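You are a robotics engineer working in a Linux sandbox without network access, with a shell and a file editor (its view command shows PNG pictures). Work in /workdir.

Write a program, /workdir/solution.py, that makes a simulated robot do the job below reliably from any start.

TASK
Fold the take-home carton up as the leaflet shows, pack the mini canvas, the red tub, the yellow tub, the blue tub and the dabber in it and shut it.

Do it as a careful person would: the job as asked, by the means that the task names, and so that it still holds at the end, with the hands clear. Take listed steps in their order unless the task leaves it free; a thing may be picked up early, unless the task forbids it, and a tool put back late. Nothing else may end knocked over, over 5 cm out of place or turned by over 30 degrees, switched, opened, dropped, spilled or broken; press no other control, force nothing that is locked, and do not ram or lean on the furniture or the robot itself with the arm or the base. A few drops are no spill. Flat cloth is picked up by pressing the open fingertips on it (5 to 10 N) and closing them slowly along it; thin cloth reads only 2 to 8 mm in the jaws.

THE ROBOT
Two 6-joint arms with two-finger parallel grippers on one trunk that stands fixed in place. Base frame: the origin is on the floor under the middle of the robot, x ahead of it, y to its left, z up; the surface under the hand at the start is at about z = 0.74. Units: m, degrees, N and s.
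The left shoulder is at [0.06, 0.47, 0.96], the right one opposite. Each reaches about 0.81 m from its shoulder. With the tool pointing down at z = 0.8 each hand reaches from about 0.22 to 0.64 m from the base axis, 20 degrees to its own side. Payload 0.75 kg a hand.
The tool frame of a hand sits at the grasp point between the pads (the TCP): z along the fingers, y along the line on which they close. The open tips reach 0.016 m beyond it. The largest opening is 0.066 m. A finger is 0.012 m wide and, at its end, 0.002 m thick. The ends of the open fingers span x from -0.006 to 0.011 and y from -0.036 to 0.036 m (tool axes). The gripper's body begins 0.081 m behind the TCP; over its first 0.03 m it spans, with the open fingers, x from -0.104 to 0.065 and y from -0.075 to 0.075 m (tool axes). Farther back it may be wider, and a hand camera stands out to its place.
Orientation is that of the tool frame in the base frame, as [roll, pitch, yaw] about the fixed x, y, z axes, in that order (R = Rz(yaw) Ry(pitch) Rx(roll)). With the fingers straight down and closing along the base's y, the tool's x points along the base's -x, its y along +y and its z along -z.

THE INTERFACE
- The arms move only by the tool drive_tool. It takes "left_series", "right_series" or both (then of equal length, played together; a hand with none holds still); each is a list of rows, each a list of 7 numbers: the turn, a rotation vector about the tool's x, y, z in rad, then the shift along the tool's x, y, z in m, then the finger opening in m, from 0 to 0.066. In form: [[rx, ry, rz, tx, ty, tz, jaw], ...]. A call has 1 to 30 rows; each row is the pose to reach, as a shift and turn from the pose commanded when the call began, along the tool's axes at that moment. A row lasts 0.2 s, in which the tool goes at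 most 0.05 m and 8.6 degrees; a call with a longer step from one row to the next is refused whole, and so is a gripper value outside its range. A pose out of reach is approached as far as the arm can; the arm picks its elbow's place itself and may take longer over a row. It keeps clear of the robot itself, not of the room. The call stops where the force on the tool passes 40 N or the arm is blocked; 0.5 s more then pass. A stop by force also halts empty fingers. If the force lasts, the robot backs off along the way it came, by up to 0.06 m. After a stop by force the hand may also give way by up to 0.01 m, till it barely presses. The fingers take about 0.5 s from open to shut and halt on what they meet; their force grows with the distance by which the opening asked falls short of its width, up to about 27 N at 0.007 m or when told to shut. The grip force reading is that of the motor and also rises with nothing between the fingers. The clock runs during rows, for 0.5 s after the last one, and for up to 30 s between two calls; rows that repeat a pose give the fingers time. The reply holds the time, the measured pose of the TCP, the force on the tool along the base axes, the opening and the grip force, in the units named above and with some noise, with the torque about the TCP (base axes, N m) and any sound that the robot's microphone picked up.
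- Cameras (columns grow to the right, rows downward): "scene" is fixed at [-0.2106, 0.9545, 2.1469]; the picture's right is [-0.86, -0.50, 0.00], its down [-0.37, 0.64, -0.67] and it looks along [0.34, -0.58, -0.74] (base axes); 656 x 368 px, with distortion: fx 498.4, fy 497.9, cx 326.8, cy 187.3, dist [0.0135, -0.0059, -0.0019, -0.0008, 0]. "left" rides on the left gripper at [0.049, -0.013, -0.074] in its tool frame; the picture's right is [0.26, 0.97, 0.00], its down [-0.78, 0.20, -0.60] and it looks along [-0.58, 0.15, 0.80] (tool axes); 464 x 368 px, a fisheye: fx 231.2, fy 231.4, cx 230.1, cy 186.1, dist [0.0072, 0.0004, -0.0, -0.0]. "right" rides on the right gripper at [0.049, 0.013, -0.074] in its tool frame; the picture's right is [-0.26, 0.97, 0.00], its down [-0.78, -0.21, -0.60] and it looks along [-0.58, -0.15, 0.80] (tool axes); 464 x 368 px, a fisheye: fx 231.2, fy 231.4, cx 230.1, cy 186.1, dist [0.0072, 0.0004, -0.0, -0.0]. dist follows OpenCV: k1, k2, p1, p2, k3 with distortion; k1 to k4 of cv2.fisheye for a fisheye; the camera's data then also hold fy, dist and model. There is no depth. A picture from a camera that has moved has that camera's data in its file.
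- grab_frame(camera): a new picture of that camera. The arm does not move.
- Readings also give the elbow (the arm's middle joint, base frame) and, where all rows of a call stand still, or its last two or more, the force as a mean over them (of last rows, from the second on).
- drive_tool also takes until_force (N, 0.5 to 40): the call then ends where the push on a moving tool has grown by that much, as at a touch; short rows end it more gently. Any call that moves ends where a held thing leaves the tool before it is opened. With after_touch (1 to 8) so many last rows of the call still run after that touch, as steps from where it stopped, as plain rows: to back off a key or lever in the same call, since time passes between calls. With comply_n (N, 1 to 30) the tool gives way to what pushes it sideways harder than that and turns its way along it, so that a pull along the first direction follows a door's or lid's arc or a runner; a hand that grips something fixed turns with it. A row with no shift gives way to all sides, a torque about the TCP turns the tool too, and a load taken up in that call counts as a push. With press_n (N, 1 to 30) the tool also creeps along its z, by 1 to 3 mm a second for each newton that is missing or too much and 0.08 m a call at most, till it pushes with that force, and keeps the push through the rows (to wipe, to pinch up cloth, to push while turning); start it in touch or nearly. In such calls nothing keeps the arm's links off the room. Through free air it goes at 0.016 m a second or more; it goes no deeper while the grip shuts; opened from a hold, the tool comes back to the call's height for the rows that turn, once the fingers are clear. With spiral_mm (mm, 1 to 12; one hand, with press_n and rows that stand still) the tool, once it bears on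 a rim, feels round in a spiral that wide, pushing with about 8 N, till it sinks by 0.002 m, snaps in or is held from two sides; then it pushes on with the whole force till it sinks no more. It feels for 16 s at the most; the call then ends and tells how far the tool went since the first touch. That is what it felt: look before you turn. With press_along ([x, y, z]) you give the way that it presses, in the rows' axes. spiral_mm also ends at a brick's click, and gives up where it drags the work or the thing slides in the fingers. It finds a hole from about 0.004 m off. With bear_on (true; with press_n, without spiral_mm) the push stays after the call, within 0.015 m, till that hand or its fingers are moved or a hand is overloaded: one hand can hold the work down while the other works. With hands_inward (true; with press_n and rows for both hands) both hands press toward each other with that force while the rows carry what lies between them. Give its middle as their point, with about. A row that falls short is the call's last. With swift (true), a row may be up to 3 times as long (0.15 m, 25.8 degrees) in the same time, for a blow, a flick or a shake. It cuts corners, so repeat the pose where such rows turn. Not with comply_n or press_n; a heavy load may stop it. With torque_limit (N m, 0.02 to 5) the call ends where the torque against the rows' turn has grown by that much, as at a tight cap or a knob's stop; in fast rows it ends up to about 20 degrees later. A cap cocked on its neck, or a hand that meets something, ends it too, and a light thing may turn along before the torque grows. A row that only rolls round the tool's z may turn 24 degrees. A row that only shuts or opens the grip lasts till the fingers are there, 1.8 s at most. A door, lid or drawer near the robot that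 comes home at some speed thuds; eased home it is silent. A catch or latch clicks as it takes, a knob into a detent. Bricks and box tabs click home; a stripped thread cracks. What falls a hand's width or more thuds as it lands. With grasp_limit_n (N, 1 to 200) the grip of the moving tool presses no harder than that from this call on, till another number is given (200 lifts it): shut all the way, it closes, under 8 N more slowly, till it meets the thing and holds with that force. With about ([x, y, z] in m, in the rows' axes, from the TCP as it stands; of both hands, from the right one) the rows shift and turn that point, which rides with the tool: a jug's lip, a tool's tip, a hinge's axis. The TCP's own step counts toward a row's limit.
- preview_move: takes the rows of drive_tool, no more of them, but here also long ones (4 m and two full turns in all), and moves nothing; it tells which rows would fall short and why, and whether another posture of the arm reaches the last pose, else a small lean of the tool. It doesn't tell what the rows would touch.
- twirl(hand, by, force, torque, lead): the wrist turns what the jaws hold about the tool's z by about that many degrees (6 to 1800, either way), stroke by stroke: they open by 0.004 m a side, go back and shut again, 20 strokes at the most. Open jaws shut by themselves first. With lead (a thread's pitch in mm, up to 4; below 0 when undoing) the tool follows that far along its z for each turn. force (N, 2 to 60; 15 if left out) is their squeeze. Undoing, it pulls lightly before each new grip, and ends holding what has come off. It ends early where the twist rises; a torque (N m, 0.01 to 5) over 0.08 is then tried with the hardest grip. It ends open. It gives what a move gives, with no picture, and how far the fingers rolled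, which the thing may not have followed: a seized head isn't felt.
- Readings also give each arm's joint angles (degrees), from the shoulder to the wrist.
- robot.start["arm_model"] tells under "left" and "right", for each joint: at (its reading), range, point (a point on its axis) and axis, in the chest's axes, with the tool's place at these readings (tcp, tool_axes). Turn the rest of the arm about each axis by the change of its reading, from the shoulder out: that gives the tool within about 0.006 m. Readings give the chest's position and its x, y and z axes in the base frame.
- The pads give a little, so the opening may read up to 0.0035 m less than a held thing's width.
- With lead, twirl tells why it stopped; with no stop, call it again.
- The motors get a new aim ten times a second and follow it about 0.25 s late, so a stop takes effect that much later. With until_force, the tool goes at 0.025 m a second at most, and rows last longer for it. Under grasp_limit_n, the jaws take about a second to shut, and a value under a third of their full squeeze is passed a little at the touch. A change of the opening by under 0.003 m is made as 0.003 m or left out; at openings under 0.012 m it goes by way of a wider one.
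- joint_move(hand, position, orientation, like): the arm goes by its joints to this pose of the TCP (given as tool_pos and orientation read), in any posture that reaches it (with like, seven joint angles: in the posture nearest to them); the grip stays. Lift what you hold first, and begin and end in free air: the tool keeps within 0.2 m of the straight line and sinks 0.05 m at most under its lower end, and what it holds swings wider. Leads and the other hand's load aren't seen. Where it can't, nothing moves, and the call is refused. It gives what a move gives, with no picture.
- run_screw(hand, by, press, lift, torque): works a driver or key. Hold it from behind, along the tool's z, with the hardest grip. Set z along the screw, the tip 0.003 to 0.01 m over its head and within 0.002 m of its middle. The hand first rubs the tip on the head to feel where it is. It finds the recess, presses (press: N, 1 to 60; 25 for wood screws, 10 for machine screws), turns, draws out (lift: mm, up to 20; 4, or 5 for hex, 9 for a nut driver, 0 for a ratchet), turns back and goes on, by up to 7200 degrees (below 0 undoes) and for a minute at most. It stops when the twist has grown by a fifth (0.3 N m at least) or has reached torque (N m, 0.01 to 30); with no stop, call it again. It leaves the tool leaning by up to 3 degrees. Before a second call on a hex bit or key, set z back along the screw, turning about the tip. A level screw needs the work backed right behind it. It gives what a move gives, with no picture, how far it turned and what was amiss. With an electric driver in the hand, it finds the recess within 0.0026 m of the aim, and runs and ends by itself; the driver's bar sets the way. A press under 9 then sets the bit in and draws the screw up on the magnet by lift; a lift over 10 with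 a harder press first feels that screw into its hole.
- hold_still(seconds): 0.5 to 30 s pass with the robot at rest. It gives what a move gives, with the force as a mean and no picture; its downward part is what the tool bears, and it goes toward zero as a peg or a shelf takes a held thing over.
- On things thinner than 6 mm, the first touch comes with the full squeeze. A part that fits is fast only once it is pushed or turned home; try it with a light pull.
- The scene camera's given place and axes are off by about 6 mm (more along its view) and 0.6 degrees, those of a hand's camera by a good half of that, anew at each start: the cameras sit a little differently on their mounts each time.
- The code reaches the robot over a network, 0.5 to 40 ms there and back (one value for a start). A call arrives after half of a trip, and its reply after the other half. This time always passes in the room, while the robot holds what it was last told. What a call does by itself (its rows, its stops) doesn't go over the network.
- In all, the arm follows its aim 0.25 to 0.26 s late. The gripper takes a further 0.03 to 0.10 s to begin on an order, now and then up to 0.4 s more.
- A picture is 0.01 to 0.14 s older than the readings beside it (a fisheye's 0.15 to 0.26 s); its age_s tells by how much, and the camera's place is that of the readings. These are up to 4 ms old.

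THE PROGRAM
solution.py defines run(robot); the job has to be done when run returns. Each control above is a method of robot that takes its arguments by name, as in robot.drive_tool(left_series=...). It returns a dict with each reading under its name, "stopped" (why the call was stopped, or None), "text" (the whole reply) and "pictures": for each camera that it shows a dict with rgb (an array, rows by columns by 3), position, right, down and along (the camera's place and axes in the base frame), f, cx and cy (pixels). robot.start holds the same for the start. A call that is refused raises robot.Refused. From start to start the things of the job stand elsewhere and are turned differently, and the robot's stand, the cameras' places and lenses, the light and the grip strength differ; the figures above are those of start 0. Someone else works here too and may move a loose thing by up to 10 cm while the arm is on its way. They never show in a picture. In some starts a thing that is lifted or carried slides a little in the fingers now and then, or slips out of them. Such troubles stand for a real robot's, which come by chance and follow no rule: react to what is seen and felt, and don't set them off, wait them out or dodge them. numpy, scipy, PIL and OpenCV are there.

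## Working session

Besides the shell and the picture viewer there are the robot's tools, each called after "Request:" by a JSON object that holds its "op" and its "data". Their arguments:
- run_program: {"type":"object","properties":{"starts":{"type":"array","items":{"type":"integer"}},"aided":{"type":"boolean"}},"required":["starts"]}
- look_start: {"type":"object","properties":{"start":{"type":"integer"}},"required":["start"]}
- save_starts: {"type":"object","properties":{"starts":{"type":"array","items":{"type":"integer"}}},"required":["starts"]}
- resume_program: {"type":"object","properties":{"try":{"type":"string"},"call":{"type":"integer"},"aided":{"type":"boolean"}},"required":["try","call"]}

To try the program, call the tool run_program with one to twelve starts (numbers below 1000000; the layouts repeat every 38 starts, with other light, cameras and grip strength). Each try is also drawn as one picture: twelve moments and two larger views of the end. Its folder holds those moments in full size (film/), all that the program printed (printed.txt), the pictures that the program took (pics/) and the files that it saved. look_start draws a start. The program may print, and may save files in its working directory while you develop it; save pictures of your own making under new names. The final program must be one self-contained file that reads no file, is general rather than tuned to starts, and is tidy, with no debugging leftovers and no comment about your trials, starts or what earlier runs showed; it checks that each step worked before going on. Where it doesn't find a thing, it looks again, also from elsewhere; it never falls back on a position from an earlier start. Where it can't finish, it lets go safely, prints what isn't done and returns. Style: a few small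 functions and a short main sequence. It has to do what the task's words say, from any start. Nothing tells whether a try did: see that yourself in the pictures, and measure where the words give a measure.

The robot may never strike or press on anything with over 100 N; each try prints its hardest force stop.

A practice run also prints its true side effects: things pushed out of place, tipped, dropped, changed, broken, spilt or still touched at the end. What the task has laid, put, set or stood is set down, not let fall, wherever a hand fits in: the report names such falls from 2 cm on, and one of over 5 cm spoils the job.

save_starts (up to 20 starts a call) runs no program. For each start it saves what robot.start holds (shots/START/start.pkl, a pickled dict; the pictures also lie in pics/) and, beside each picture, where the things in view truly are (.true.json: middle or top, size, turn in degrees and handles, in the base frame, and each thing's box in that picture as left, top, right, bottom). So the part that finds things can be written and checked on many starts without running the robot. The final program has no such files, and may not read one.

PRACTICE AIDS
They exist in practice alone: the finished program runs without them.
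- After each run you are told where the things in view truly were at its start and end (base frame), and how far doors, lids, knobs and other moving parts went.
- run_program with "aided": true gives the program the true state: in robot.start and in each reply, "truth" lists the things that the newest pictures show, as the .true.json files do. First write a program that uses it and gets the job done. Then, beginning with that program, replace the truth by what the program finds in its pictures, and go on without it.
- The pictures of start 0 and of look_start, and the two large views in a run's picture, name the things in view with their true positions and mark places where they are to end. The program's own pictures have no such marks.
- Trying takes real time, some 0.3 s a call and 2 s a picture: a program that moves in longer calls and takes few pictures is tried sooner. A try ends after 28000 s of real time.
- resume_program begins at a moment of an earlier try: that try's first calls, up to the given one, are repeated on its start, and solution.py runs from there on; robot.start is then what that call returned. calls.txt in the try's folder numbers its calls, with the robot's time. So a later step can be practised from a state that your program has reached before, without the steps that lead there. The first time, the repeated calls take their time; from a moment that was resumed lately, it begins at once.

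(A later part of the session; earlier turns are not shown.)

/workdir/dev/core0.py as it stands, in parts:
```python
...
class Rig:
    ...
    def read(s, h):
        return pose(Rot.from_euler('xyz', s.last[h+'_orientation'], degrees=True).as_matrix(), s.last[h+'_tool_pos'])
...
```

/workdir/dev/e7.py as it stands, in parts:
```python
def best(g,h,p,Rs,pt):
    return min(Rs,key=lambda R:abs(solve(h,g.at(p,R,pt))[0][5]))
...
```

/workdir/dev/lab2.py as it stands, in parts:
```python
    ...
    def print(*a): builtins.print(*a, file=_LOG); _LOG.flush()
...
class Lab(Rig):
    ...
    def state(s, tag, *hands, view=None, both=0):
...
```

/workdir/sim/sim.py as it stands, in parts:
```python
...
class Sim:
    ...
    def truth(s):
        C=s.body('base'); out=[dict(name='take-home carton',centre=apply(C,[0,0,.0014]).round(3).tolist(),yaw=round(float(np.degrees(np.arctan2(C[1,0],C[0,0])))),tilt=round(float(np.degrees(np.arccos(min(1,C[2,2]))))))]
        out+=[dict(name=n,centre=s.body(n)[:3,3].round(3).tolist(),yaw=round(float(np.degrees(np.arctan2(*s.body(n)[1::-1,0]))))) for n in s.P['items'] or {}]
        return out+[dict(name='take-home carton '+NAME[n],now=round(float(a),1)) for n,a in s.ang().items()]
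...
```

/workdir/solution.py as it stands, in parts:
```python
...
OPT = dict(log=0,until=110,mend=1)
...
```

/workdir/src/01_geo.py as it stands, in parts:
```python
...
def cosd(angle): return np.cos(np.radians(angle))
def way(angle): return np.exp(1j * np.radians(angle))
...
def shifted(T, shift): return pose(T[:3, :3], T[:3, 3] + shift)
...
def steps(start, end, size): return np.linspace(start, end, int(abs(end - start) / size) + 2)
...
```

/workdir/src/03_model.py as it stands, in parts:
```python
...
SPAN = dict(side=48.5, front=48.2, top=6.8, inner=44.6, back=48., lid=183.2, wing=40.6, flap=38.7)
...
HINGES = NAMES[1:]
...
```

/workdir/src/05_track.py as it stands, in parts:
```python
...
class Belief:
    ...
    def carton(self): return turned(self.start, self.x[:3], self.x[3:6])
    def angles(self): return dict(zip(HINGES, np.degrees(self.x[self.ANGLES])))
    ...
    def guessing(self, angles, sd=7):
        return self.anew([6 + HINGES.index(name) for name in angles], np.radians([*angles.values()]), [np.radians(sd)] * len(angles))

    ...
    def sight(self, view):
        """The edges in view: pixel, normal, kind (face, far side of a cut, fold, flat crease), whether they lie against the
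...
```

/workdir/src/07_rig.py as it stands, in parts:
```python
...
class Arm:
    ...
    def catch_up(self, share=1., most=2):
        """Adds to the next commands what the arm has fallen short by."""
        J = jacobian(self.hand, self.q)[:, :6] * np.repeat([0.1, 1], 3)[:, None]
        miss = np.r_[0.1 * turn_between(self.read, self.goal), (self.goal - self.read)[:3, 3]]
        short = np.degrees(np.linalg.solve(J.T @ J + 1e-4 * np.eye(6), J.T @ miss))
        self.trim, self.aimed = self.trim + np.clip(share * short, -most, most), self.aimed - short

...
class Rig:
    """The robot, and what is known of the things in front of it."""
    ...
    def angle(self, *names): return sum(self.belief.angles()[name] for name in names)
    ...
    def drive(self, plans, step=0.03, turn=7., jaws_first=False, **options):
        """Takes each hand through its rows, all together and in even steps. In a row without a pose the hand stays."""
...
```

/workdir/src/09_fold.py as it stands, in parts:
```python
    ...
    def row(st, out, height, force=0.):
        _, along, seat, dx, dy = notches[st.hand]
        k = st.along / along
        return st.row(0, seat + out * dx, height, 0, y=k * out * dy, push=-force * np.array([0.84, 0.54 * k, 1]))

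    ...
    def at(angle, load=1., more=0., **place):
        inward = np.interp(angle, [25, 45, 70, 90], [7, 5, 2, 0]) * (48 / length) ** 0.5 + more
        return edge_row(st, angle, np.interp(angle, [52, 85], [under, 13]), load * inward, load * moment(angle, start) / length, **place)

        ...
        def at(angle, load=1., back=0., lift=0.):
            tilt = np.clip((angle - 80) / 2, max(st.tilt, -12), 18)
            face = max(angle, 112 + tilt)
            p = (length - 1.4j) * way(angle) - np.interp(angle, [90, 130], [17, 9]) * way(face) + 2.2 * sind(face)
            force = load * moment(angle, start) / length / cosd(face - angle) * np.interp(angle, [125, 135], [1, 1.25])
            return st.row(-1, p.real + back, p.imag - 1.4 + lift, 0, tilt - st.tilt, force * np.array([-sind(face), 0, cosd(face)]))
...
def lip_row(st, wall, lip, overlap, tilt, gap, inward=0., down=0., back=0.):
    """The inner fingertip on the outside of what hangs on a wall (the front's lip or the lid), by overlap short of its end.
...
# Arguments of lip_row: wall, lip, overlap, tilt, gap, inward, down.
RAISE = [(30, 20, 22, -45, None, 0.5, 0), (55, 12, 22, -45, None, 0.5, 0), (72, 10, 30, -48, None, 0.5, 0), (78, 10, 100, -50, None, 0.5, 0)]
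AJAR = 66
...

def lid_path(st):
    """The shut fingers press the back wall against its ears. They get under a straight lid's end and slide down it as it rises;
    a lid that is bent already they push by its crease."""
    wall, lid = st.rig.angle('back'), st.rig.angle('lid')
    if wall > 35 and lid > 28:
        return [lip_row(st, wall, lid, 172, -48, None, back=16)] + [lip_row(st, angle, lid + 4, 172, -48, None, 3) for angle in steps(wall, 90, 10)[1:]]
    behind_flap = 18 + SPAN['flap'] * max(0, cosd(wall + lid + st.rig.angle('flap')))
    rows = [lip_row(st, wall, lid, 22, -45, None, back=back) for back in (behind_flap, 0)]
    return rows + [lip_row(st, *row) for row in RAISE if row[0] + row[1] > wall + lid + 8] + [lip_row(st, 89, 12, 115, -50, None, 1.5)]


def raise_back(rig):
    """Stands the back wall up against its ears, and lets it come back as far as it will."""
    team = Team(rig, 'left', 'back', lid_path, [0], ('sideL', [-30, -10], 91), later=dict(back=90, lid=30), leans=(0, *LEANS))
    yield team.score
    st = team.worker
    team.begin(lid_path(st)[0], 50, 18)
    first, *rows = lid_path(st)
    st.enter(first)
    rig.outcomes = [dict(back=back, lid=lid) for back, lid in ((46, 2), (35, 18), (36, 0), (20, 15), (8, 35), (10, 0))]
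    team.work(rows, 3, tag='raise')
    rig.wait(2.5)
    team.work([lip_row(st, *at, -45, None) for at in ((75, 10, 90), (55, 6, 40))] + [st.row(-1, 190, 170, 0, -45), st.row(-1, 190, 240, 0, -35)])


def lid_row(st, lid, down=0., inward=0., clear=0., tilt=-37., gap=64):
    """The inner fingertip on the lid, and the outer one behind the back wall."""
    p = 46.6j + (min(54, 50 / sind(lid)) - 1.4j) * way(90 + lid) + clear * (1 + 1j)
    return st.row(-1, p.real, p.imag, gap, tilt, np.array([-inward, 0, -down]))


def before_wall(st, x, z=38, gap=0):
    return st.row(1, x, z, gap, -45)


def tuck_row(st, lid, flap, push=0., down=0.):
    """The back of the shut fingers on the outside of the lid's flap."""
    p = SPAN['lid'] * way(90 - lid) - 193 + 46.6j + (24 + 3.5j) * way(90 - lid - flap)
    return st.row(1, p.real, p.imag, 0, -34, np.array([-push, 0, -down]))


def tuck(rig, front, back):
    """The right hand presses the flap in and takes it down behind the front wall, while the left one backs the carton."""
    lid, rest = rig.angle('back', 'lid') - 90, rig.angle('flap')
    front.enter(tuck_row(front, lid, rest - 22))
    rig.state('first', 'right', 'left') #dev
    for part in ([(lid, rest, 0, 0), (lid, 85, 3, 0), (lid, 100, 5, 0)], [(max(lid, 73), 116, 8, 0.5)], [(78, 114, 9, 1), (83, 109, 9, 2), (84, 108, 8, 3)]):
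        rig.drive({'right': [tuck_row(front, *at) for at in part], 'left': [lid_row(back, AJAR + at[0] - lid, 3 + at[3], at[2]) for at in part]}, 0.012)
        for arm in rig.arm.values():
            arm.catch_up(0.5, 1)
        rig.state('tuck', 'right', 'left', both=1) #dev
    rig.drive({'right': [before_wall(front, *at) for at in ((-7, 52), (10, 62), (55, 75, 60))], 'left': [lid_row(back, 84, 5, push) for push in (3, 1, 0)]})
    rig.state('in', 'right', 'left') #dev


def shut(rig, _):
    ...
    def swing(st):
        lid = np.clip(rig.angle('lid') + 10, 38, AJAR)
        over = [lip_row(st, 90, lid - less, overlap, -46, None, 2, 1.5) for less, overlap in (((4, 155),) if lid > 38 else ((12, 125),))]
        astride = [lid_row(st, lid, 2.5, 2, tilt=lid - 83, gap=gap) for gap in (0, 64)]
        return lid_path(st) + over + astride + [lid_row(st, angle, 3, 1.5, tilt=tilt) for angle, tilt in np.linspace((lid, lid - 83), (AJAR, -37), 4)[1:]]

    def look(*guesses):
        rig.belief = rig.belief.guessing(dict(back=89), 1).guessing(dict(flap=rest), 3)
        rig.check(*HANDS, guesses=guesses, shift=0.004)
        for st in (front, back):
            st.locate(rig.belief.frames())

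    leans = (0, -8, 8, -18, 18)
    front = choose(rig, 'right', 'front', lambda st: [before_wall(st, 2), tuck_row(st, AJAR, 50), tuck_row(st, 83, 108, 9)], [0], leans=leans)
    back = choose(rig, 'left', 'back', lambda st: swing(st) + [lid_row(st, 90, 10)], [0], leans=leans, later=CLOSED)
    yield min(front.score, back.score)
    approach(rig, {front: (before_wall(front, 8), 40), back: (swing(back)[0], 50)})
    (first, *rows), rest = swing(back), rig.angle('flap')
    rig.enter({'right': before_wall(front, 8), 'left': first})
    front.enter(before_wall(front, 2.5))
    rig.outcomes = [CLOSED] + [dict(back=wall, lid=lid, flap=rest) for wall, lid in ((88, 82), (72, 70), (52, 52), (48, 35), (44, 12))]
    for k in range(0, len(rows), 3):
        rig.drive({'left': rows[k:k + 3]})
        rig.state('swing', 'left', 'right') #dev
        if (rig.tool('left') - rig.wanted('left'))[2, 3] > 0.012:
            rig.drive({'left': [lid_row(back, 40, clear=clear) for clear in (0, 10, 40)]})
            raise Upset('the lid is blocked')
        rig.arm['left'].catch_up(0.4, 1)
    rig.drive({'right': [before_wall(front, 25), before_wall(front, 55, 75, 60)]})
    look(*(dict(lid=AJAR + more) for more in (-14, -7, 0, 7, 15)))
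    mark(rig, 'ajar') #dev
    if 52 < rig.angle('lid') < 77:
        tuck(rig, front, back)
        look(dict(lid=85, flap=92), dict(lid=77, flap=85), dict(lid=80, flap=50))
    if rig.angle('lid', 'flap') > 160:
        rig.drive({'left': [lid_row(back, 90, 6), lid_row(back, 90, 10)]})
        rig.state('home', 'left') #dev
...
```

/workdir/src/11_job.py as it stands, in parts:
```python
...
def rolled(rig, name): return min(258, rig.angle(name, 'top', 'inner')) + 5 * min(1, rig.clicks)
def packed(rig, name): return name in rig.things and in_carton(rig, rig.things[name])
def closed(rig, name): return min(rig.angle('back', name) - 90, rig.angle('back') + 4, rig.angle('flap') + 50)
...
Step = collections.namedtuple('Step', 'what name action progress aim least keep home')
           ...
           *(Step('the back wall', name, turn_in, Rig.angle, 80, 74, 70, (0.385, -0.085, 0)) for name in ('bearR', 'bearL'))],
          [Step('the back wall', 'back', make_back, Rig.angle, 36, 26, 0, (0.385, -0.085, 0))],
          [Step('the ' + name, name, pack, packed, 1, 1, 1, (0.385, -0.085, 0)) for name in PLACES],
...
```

```bash
cd /workdir; python3 - <<'EOF'
s=open('/workdir/src/09_fold.py').read()
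old=s[s.index('def lid_path('):s.index('def raise_back(')]
s=s.replace(old,'''def lid_path(st):
    """The shut fingers get under the lid's end, slide down to its crease as it rises, and press the back wall against its ears."""
    wall, lid = st.rig.angle('back'), st.rig.angle('lid')
    if wall + lid > 86:
        return [lip_row(st, wall, lid, 170, -48, None, back=32)] + [lip_row(st, angle, lid + 4, 170, -48, None, 3) for angle in steps(wall, 90, 10)[1:]]
    behind_flap = 18 + SPAN['flap'] * max(0, cosd(wall + lid + st.rig.angle('flap')))
    rows = [lip_row(st, wall, lid, 22, -45, None, back=back) for back in (behind_flap, 0)]
    return rows + [lip_row(st, *row) for row in RAISE if row[0] + row[1] > wall + lid + 2]


''')
s=s.replace("(78, 10, 100, -50, None, 0.5, 0)]","(78, 10, 100, -50, None, 1, 0),\n         (80, 10, 158, -50, None, 2, 0), (89, 10, 162, -50, None, 3, 0)]")
s=s.replace("""over = [lip_row(st, 90, lid - less, overlap, -46, None, 2, 1.5) for less, overlap in (((4, 155),) if lid > 38 else ((12, 125),))]""","""over = [lip_row(st, 90, lid - 8, 145, -46, None, 2.5, 1)]""")
s=s.replace("for at in ((75, 10, 90), (55, 6, 40))]","for at in ((80, 8, 150), (72, 8, 80), (55, 6, 40))]")
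s=s.replace("(24 + 3.5j) * way(90 - lid - flap)","(30 + 3.5j) * way(90 - lid - flap)")
old=s[s.index('def before_wall('):s.index('def tuck_row(')]
s=s.replace(old,'''def before_wall(st, x, z=38, gap=0):
    return st.row(1, x, z, gap, -45)


def watching(st):
    """A row from which the hand's camera sees the whole front of the carton."""
    T, jaw, push = before_wall(st, 70, 90, 66)
    return shifted(T, 0.05 * T[:3, 0]), jaw, push


''')
s=s.replace("[before_wall(front, *at) for at in ((-7, 52), (10, 62), (55, 75, 60))]","[before_wall(front, -7, 52), before_wall(front, 10, 62), watching(front)]")
s=s.replace("[before_wall(front, 25), before_wall(front, 55, 75, 60)]","[before_wall(front, 25), watching(front)]")
s=s.replace("[before_wall(st, 2), tuck_row(st, AJAR, 50),","[before_wall(st, 2), watching(st), tuck_row(st, AJAR, 50),")
old=s[s.index('    for part in ([(lid, rest, 0, 0)'):s.index("        for arm in rig.arm.values():\n            arm.catch_up(0.5, 1)")]
s=s.replace(old,'''    for part in ([(lid, rest, 0, 0), (lid, 85, 2.5, 0), (lid, 100, 4, 0)], [(max(lid, 73), 114, 7, 0.5)], [(78, 112, 7.5, 1), (81, 109, 7.5, 2), (82, 108, 6, 3)]):
        rig.drive({'right': [tuck_row(front, *at) for at in part], 'left': [lid_row(back, AJAR + at[0] - lid, 3 + at[3], at[2]) for at in part]}, 0.012)
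''')
s=s.replace("""    rig.drive({'right': [before_wall(front, -7, 52)""","""    rig.drive({'right': [tuck_row(front, 82, 104, 3, 3)] * 2, 'left': [lid_row(back, 86, 9, 3)] * 2})
    rig.state('tuck', 'right', 'left', both=1) #dev
    rig.drive({'right': [before_wall(front, -7, 52)""")
open('/workdir/src/09_fold.py','w').write(s)
s=open('/workdir/src/11_job.py').read()
s=s.replace("[Step('the back wall', 'back', make_back, Rig.angle, 36, 26, 0,","[Step('the back wall', 'back', make_back, lifted, 40, 30, 0,")
s=s.replace("def packed(rig, name)","def lifted(rig, name): return rig.angle(name, 'lid')\ndef packed(rig, name)")
open('/workdir/src/11_job.py','w').write(s)
EOF
F="fold=TRAY(back=42,lid=4"; W9="flap=58,wingL=95,wingR=95)"
GREP='^(UPSET|WRONG|GAVEUP|ERROR)|Error|!!|see .*(lid|flap)' W=120 python3 sim/batch.py - "C=(.385,-.085,0),edge=.26,off=1,mu_f=.7,mu_c=.45,$F,flap=62,wingL=95,wingR=95),opts=dict(log=1,touch=1,first='lid',until=10)" "seed=1" "seed=2,mu_f=.5,fold=TRAY(back=50,lid=50,$W9" "seed=3,mu_f=1.1,fold=TRAY(back=51,lid=55,$W9" "seed=4,fold=TRAY(back=48,lid=35,$W9" "seed=5,fold=TRAY(back=46,lid=24,$W9" "seed=6,mu_f=1.1,$F,flap=50,wingL=88,wingR=88)" "seed=7,fold=TRAY(back=70,lid=55,$W9" "seed=8,fold=TRAY(back=50,lid=50,$W9" "seed=9,fold=TRAY(back=28,lid=20,$W9" "seed=10,mu_t=.25,mu_f=.5,$F,flap=50,wingL=87,wingR=87)" | sed 's/front=9. top=9. inner=9. //; s/side.=.. fear.=.. //g'
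```

```text
--0 seed=1: t=33 at [ 0.381 -0.097] -0 peak 21 back=89 lid=92 flap=86 bearL=90 wingL=95 bearR=90 wingR=95
    see 31 lr 0.93 0.90x95 0.93x257 lid-6 flap+4 wingL-5 wingR-5
--1 seed=2,mu_f=.5,fold=TRAY(back=50,lid=50,flap=58,wingL=95,wingR=95): t=32 at [ 0.387 -0.088] -1 peak 21 back=89 lid=91 flap=88 bearL=90 wingL=95 bearR=90 wingR=95
    see 17 lr 0.90 0.81x51 0.90x246 lid-4
    see 31 lr 0.85 0.81x111 0.85x279 back+6 lid-7 flap-16
--2 seed=3,mu_f=1.1,fold=TRAY(back=51,lid=55,flap=58,wingL=95,wingR=95): t=30 at [ 0.387 -0.091] -1 peak 20 back=89 lid=93 flap=85 bearL=90 wingL=95 bearR=90 wingR=95
    see 15 lr 0.85 0.77x50 0.85x256 lid-4
    see 23 lr 0.91 0.84x53 0.91x240 flap+5
    see 29 lr 0.86 0.84x115 0.86x286 back+6 lid-9 flap-11
--3 seed=4,fold=TRAY(back=48,lid=35,flap=58,wingL=95,wingR=95): t=32 at [ 0.384 -0.088] 1 peak 22 back=89 lid=93 flap=85 bearL=90 wingL=95 bearR=90 wingR=95
    see 16 lr 0.91 0.83x49 0.91x247 lid-4
    see 30 lr 0.88 0.84x113 0.88x294 back+6 lid-9 flap-17
--4 seed=5,fold=TRAY(back=46,lid=24,flap=58,wingL=95,wingR=95): t=33 at [ 0.386 -0.085] -0 peak 22 back=89 lid=93 flap=85 bearL=90 wingL=95 bearR=90 wingR=95
    see 31 lr 0.86 0.82x113 0.86x292 back+6 lid-9 flap-18
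--5 seed=6,mu_f=1.1,fold=TRAY(back=42,lid=4,flap=50,wingL=88,wingR=88): t=35 at [ 0.381 -0.099] 0 peak 21 back=89 lid=92 flap=86 bearL=90 wingL=88 bearR=90 wingR=88
    see 26 lr 0.84 0.69x63 0.84x231 lid-4
    see 32 lr 0.88 0.90x93 0.88x253 lid-6 flap+4
--6 seed=7,fold=TRAY(back=70,lid=55,flap=58,wingL=95,wingR=95): t=29 at [ 0.382 -0.085] 1 peak 20 back=90 lid=92 flap=86 bearL=90 wingL=95 bearR=90 wingR=95
    see 14 lr 0.90 0.85x62 0.90x251 lid-4
    see 22 lr 0.89 0.75x58 0.89x240 flap+5
    see 28 lr 0.83 0.82x114 0.83x282 back+6 lid-9 flap-12
--7 seed=8,fold=TRAY(back=50,lid=50,flap=58,wingL=95,wingR=95): t=32 at [ 0.386 -0.088] -1 peak 19 back=89 lid=93 flap=85 bearL=90 wingL=95 bearR=90 wingR=95
    see 16 lr 0.88 0.81x51 0.88x253 lid-4
    see 30 lr 0.84 0.83x114 0.84x282 back+6 lid-9 flap-12
--8 seed=9,fold=TRAY(back=28,lid=20,flap=58,wingL=95,wingR=95): t=33 at [ 0.386 -0.091] 1 peak 22 back=89 lid=93 flap=85 bearL=90 wingL=95 bearR=90 wingR=95
    see 24 lr 0.82 0.65x74 0.82x231 lid-4 flap-6
    see 30 lr 0.86 0.88x89 0.86x256 lid-7 flap-16
--9 seed=10,mu_t=.25,mu_f=.5,fold=TRAY(back=42,lid=4,flap=50,wingL=87,wingR=87): t=25 at [ 0.389 -0.143] 2 peak 27 back=45 lid=45 flap=50 bearL=89 wingL=87 bearR=89 wingR=87
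    see 24 lr 0.86 0.75x68 0.86x227 flap+4
    see 28 lr 0.70 0.76x39 0.70x272 front-5 back+20 lid+10 mm+16
```

```bash
cd /workdir; cut -c1-200 scratch/batch9.txt | sed -n 12,32p; cat > dev/t_look.py <<'EOF'
_told = Lab.told
def told(s, views, beliefs, best):
    _told(s, views, beliefs, best)
    if s.robot.n in OPT['at']:
        t = s.truth['carton']; true = best.guessing({n: s.truth[n]['now'] for n in HINGES}, .01)
        print({n: round(best.angles()[n]) for n in HINGES}, best.carton()[:3, 3].round(4), t['centre'], np.degrees(best.x[:3]).round(1))
        ims = []
        for v in views:
            im = cv2.resize(v.rgb[..., ::-1], None, fx=1.6, fy=1.6)
            for b, c in ((best, (0, 0, 255)), (true, (0, 160, 0))):
                for u in b.sight(v)[0]: cv2.circle(im, tuple((u * 1.6 + .3).round().astype(int)), 1, c, -1)
            ims.append(im)
        cv2.imwrite('/workdir/scratch/b.png', np.hstack(ims))
Lab.told = told
EOF
python3 sim/go.py t_look "C=(.385,-.085,0),edge=.26,off=1,seed=8,mu_f=.7,mu_c=.45,fold=TRAY(back=50,lid=50,flap=58,wingL=95,wingR=95),opts=dict(log=0,first='lid',upto='ajar',at=[16])" | cut -c1-300
```

```text
 #12 swing | l [-2 77 57] e[-2 -0 -3] F[-4 8 7] gap 63.9/0 | hold 9 | lid=52 | [0.389, -0.094, 0.741] 1 0
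       l:m>lid[0,-2,-2] r:m>front[0,3,0] back>bearL[0,-1,0] back>bearR[0,-1,0]
 #13 swing | l [-1 73 52] e[-2 -0 -1] F[-4 8 7] gap 63.9/0 | hold 9 | lid=62 | [0.389, -0.094, 0.741] 1 0
       l:m>lid[0,-2,-2] r:m>front[0,3,0] back>bearL[0,-1,0] back>bearR[0,-1,0]
 see 16 lr 0.87 0.73x64 0.87x311 
== mark 16 ajar
 #17 first | r [-0 -92 146] e[-0 -0 -0] F[-5 -4 5] gap 0.0/17 | hold 9 | lid=60 | [0.388, -0.097, 0.741] 1 0
       l:m>lid[0,-1,-2]
 #18 tuck | r [-1 -75 117] e[-1 -0 2] F[-6 -10  8] gap 0.0/17 | l [-6 70 51] e[-6 -3 -2] F[-3 8 6] gap 64.4/1 | back=87 lid=70 flap=62 | [0.387, -0.098, 0.741] 2 0
       l:p>back[0,-4,-1] r:m>flap[1,5,-3] wingL>bearL[0,1,-1] wingR>bearR[0,1,-1]
 #19 tuck | r [2 -82 72] e[2 -3 -1] F[-0 -9 7] gap 0.0/18 | l [0 75 41] e[0 2 0] F[-5 16 9] gap 64.6/2 | lid=82 flap=69 | [0.389, -0.092, 0.741] 2 0
       l:p>back[1,-9,-4] r:m>flap[0,9,-2] wingL>bearL[0,2,-1] wingR>bearR[0,2,-1]
 #20 tuck | r [4 -82 57] e[3 1 13] F[-5 -12 21] gap 0.0/17 | l [3 76 32] e[3 4 -1] F[-5 16 12] gap 64.8/3 | back=89 lid=88 flap=37 | [0.391, -0.09, 0.741] 2 0
       l:p>back[1,-10,-4] l:m>lid[0,0,-2] r:p>flap[2,6,-10] r:m>flap[2,5,-7] front>fearL[0,1,0] front>fearR[0,1,0] top>flap[0,-4,16] wingL>bearL[0,2,-1] wingR>bearR[0,2,-1]
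 #21 tuck | r [4 -82 57] e[4 3 12] F[-5 -9 25] gap 0.0/17 | l [3 76 31] e[3 4 -3] F[-2 9 8] gap 64.7/3 | flap=34 | [0.391, -0.09, 0.741] 2 0
       l:p>back[0,-7,-2] l:m>lid[0,1,-1] r:p>flap[1,6,-14] r:m>flap[1,2,-6] front>fearL[0,1,0] front>fearR[0,1,0] top>flap[0,-4,19] wingL>bearL[0,1,-1] wingR>bearR[0,1,-1]
 #22 in | r [-53 -143 109] e[-2 1 -7] F[7 7 -9] gap 66.0/0 | hold 3 | lid=86 flap=50 | [0.385, -0.097, 0.741] 2 0
       l:m>lid[0,0,-2]
 see 24 lr 0.86 0.75x68 0.86x227 flap+4
 #25 off | l [1 113 87] e[1 -4 4] F[5 -8 -7] gap 64.0/0 | back=45 lid=45 | [0.389, -0.143, 0.741] 2 0
       
 see 3 lr 0.94 0.92x85 0.94x220 
== mark 3 lid
ACT lid shut 14.0
 stances front r along 0 lean 0 tilt 0 side -1 score 14.0; back l along 0 lean 0 tilt 0 side 1 score 14.1;
 see 6 rl 0.87 0.85x171 0.87x201 
 see 16 lr 0.88 0.81x51 0.88x253 lid-4
{'front': 93, 'top': 91, 'inner': 90, 'back': 90, 'lid': 66, 'flap': 55, 'sideL': 91, 'fearL': 91, 'bearL': 88, 'wingL': 96, 'sideR': 90, 'fearR': 90, 'bearR': 90, 'wingR': 95} [ 0.3859 -0.0873  0.74  ] [0.389, -0.09, 0.741] [ 0.1  0.1 -0.1]
== mark 16 end
wall 5.5 peak 16
```

View /workdir/scratch/b.png

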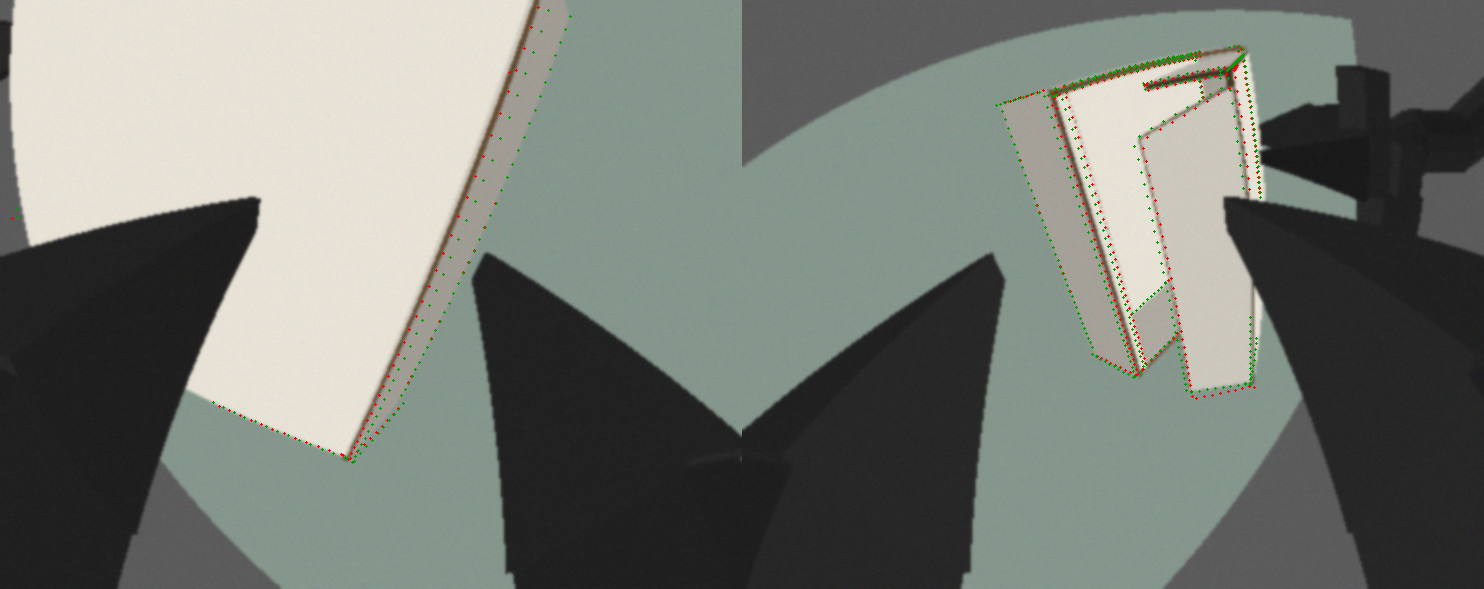

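```bash
cd /workdir && wc -l src/*.py && cat b.sh r.sh f.sh seg.sh && ls runs | tail -5
```

```text
   65 src/01_geo.py
   64 src/02_kin.py
   92 src/03_model.py
   92 src/04_view.py
  135 src/05_track.py
   92 src/06_find.py
  256 src/07_rig.py
  168 src/08_plan.py
  453 src/09_fold.py
  139 src/10_pack.py
  209 src/11_job.py
 1765 total
#!/bin/bash
# b.sh "OPT dict" [extra dev files]: development build
cd /workdir; O=${1:-"{}"}; shift; { cat src/[01]*.py; echo; echo "OPT = $O"; cat dev/lab2.py; for f in "$@"; do cat dev/$f; done; } > solution.py; python3 -m py_compile solution.py
#!/bin/bash
# r.sh try call "OPT" files...
T=$1; N=$2; shift 2; /workdir/b.sh "$@"
python3 - <<PY
import pickle,glob
S=pickle.load(open(sorted(glob.glob('/workdir/runs/$T*'))[0]+'/states.pkl','rb'))
open('/workdir/solution.py','a').write('\nRESUME=($N,%r)\n'%S[$N])
PY
#!/bin/bash
# brief log
grep -h -E "^(ACT|MOVE|UPSET|WRONG|MENDED|GAVEUP|ERROR|FINI|Trace|  File|[A-Za-z]*Error)|^  ->|^ here|!! [0-9]|^ (pick|sighted|board)" "$@" | sed -e ':a;N;$!ba;s/\n  ->/ ->/g' | cut -c1-${W:-175}
#!/bin/bash
# seg.sh run from to: the log between two marks
awk -v a=$2 -v b=$3 '/^== mark/{on=($3>=a && $3<b)} on' runs/$1/log.txt | sed 's/stopped in row . //; s/the force on the tool passed its limit/F/; s/(the readings.*//; s/np.float64//g' | grep -v '^UPSET.*F at\|^== mark' | cut -c1-${W:-170}
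040_start4
040_start5
040_start6
040_start7
040_start8
```

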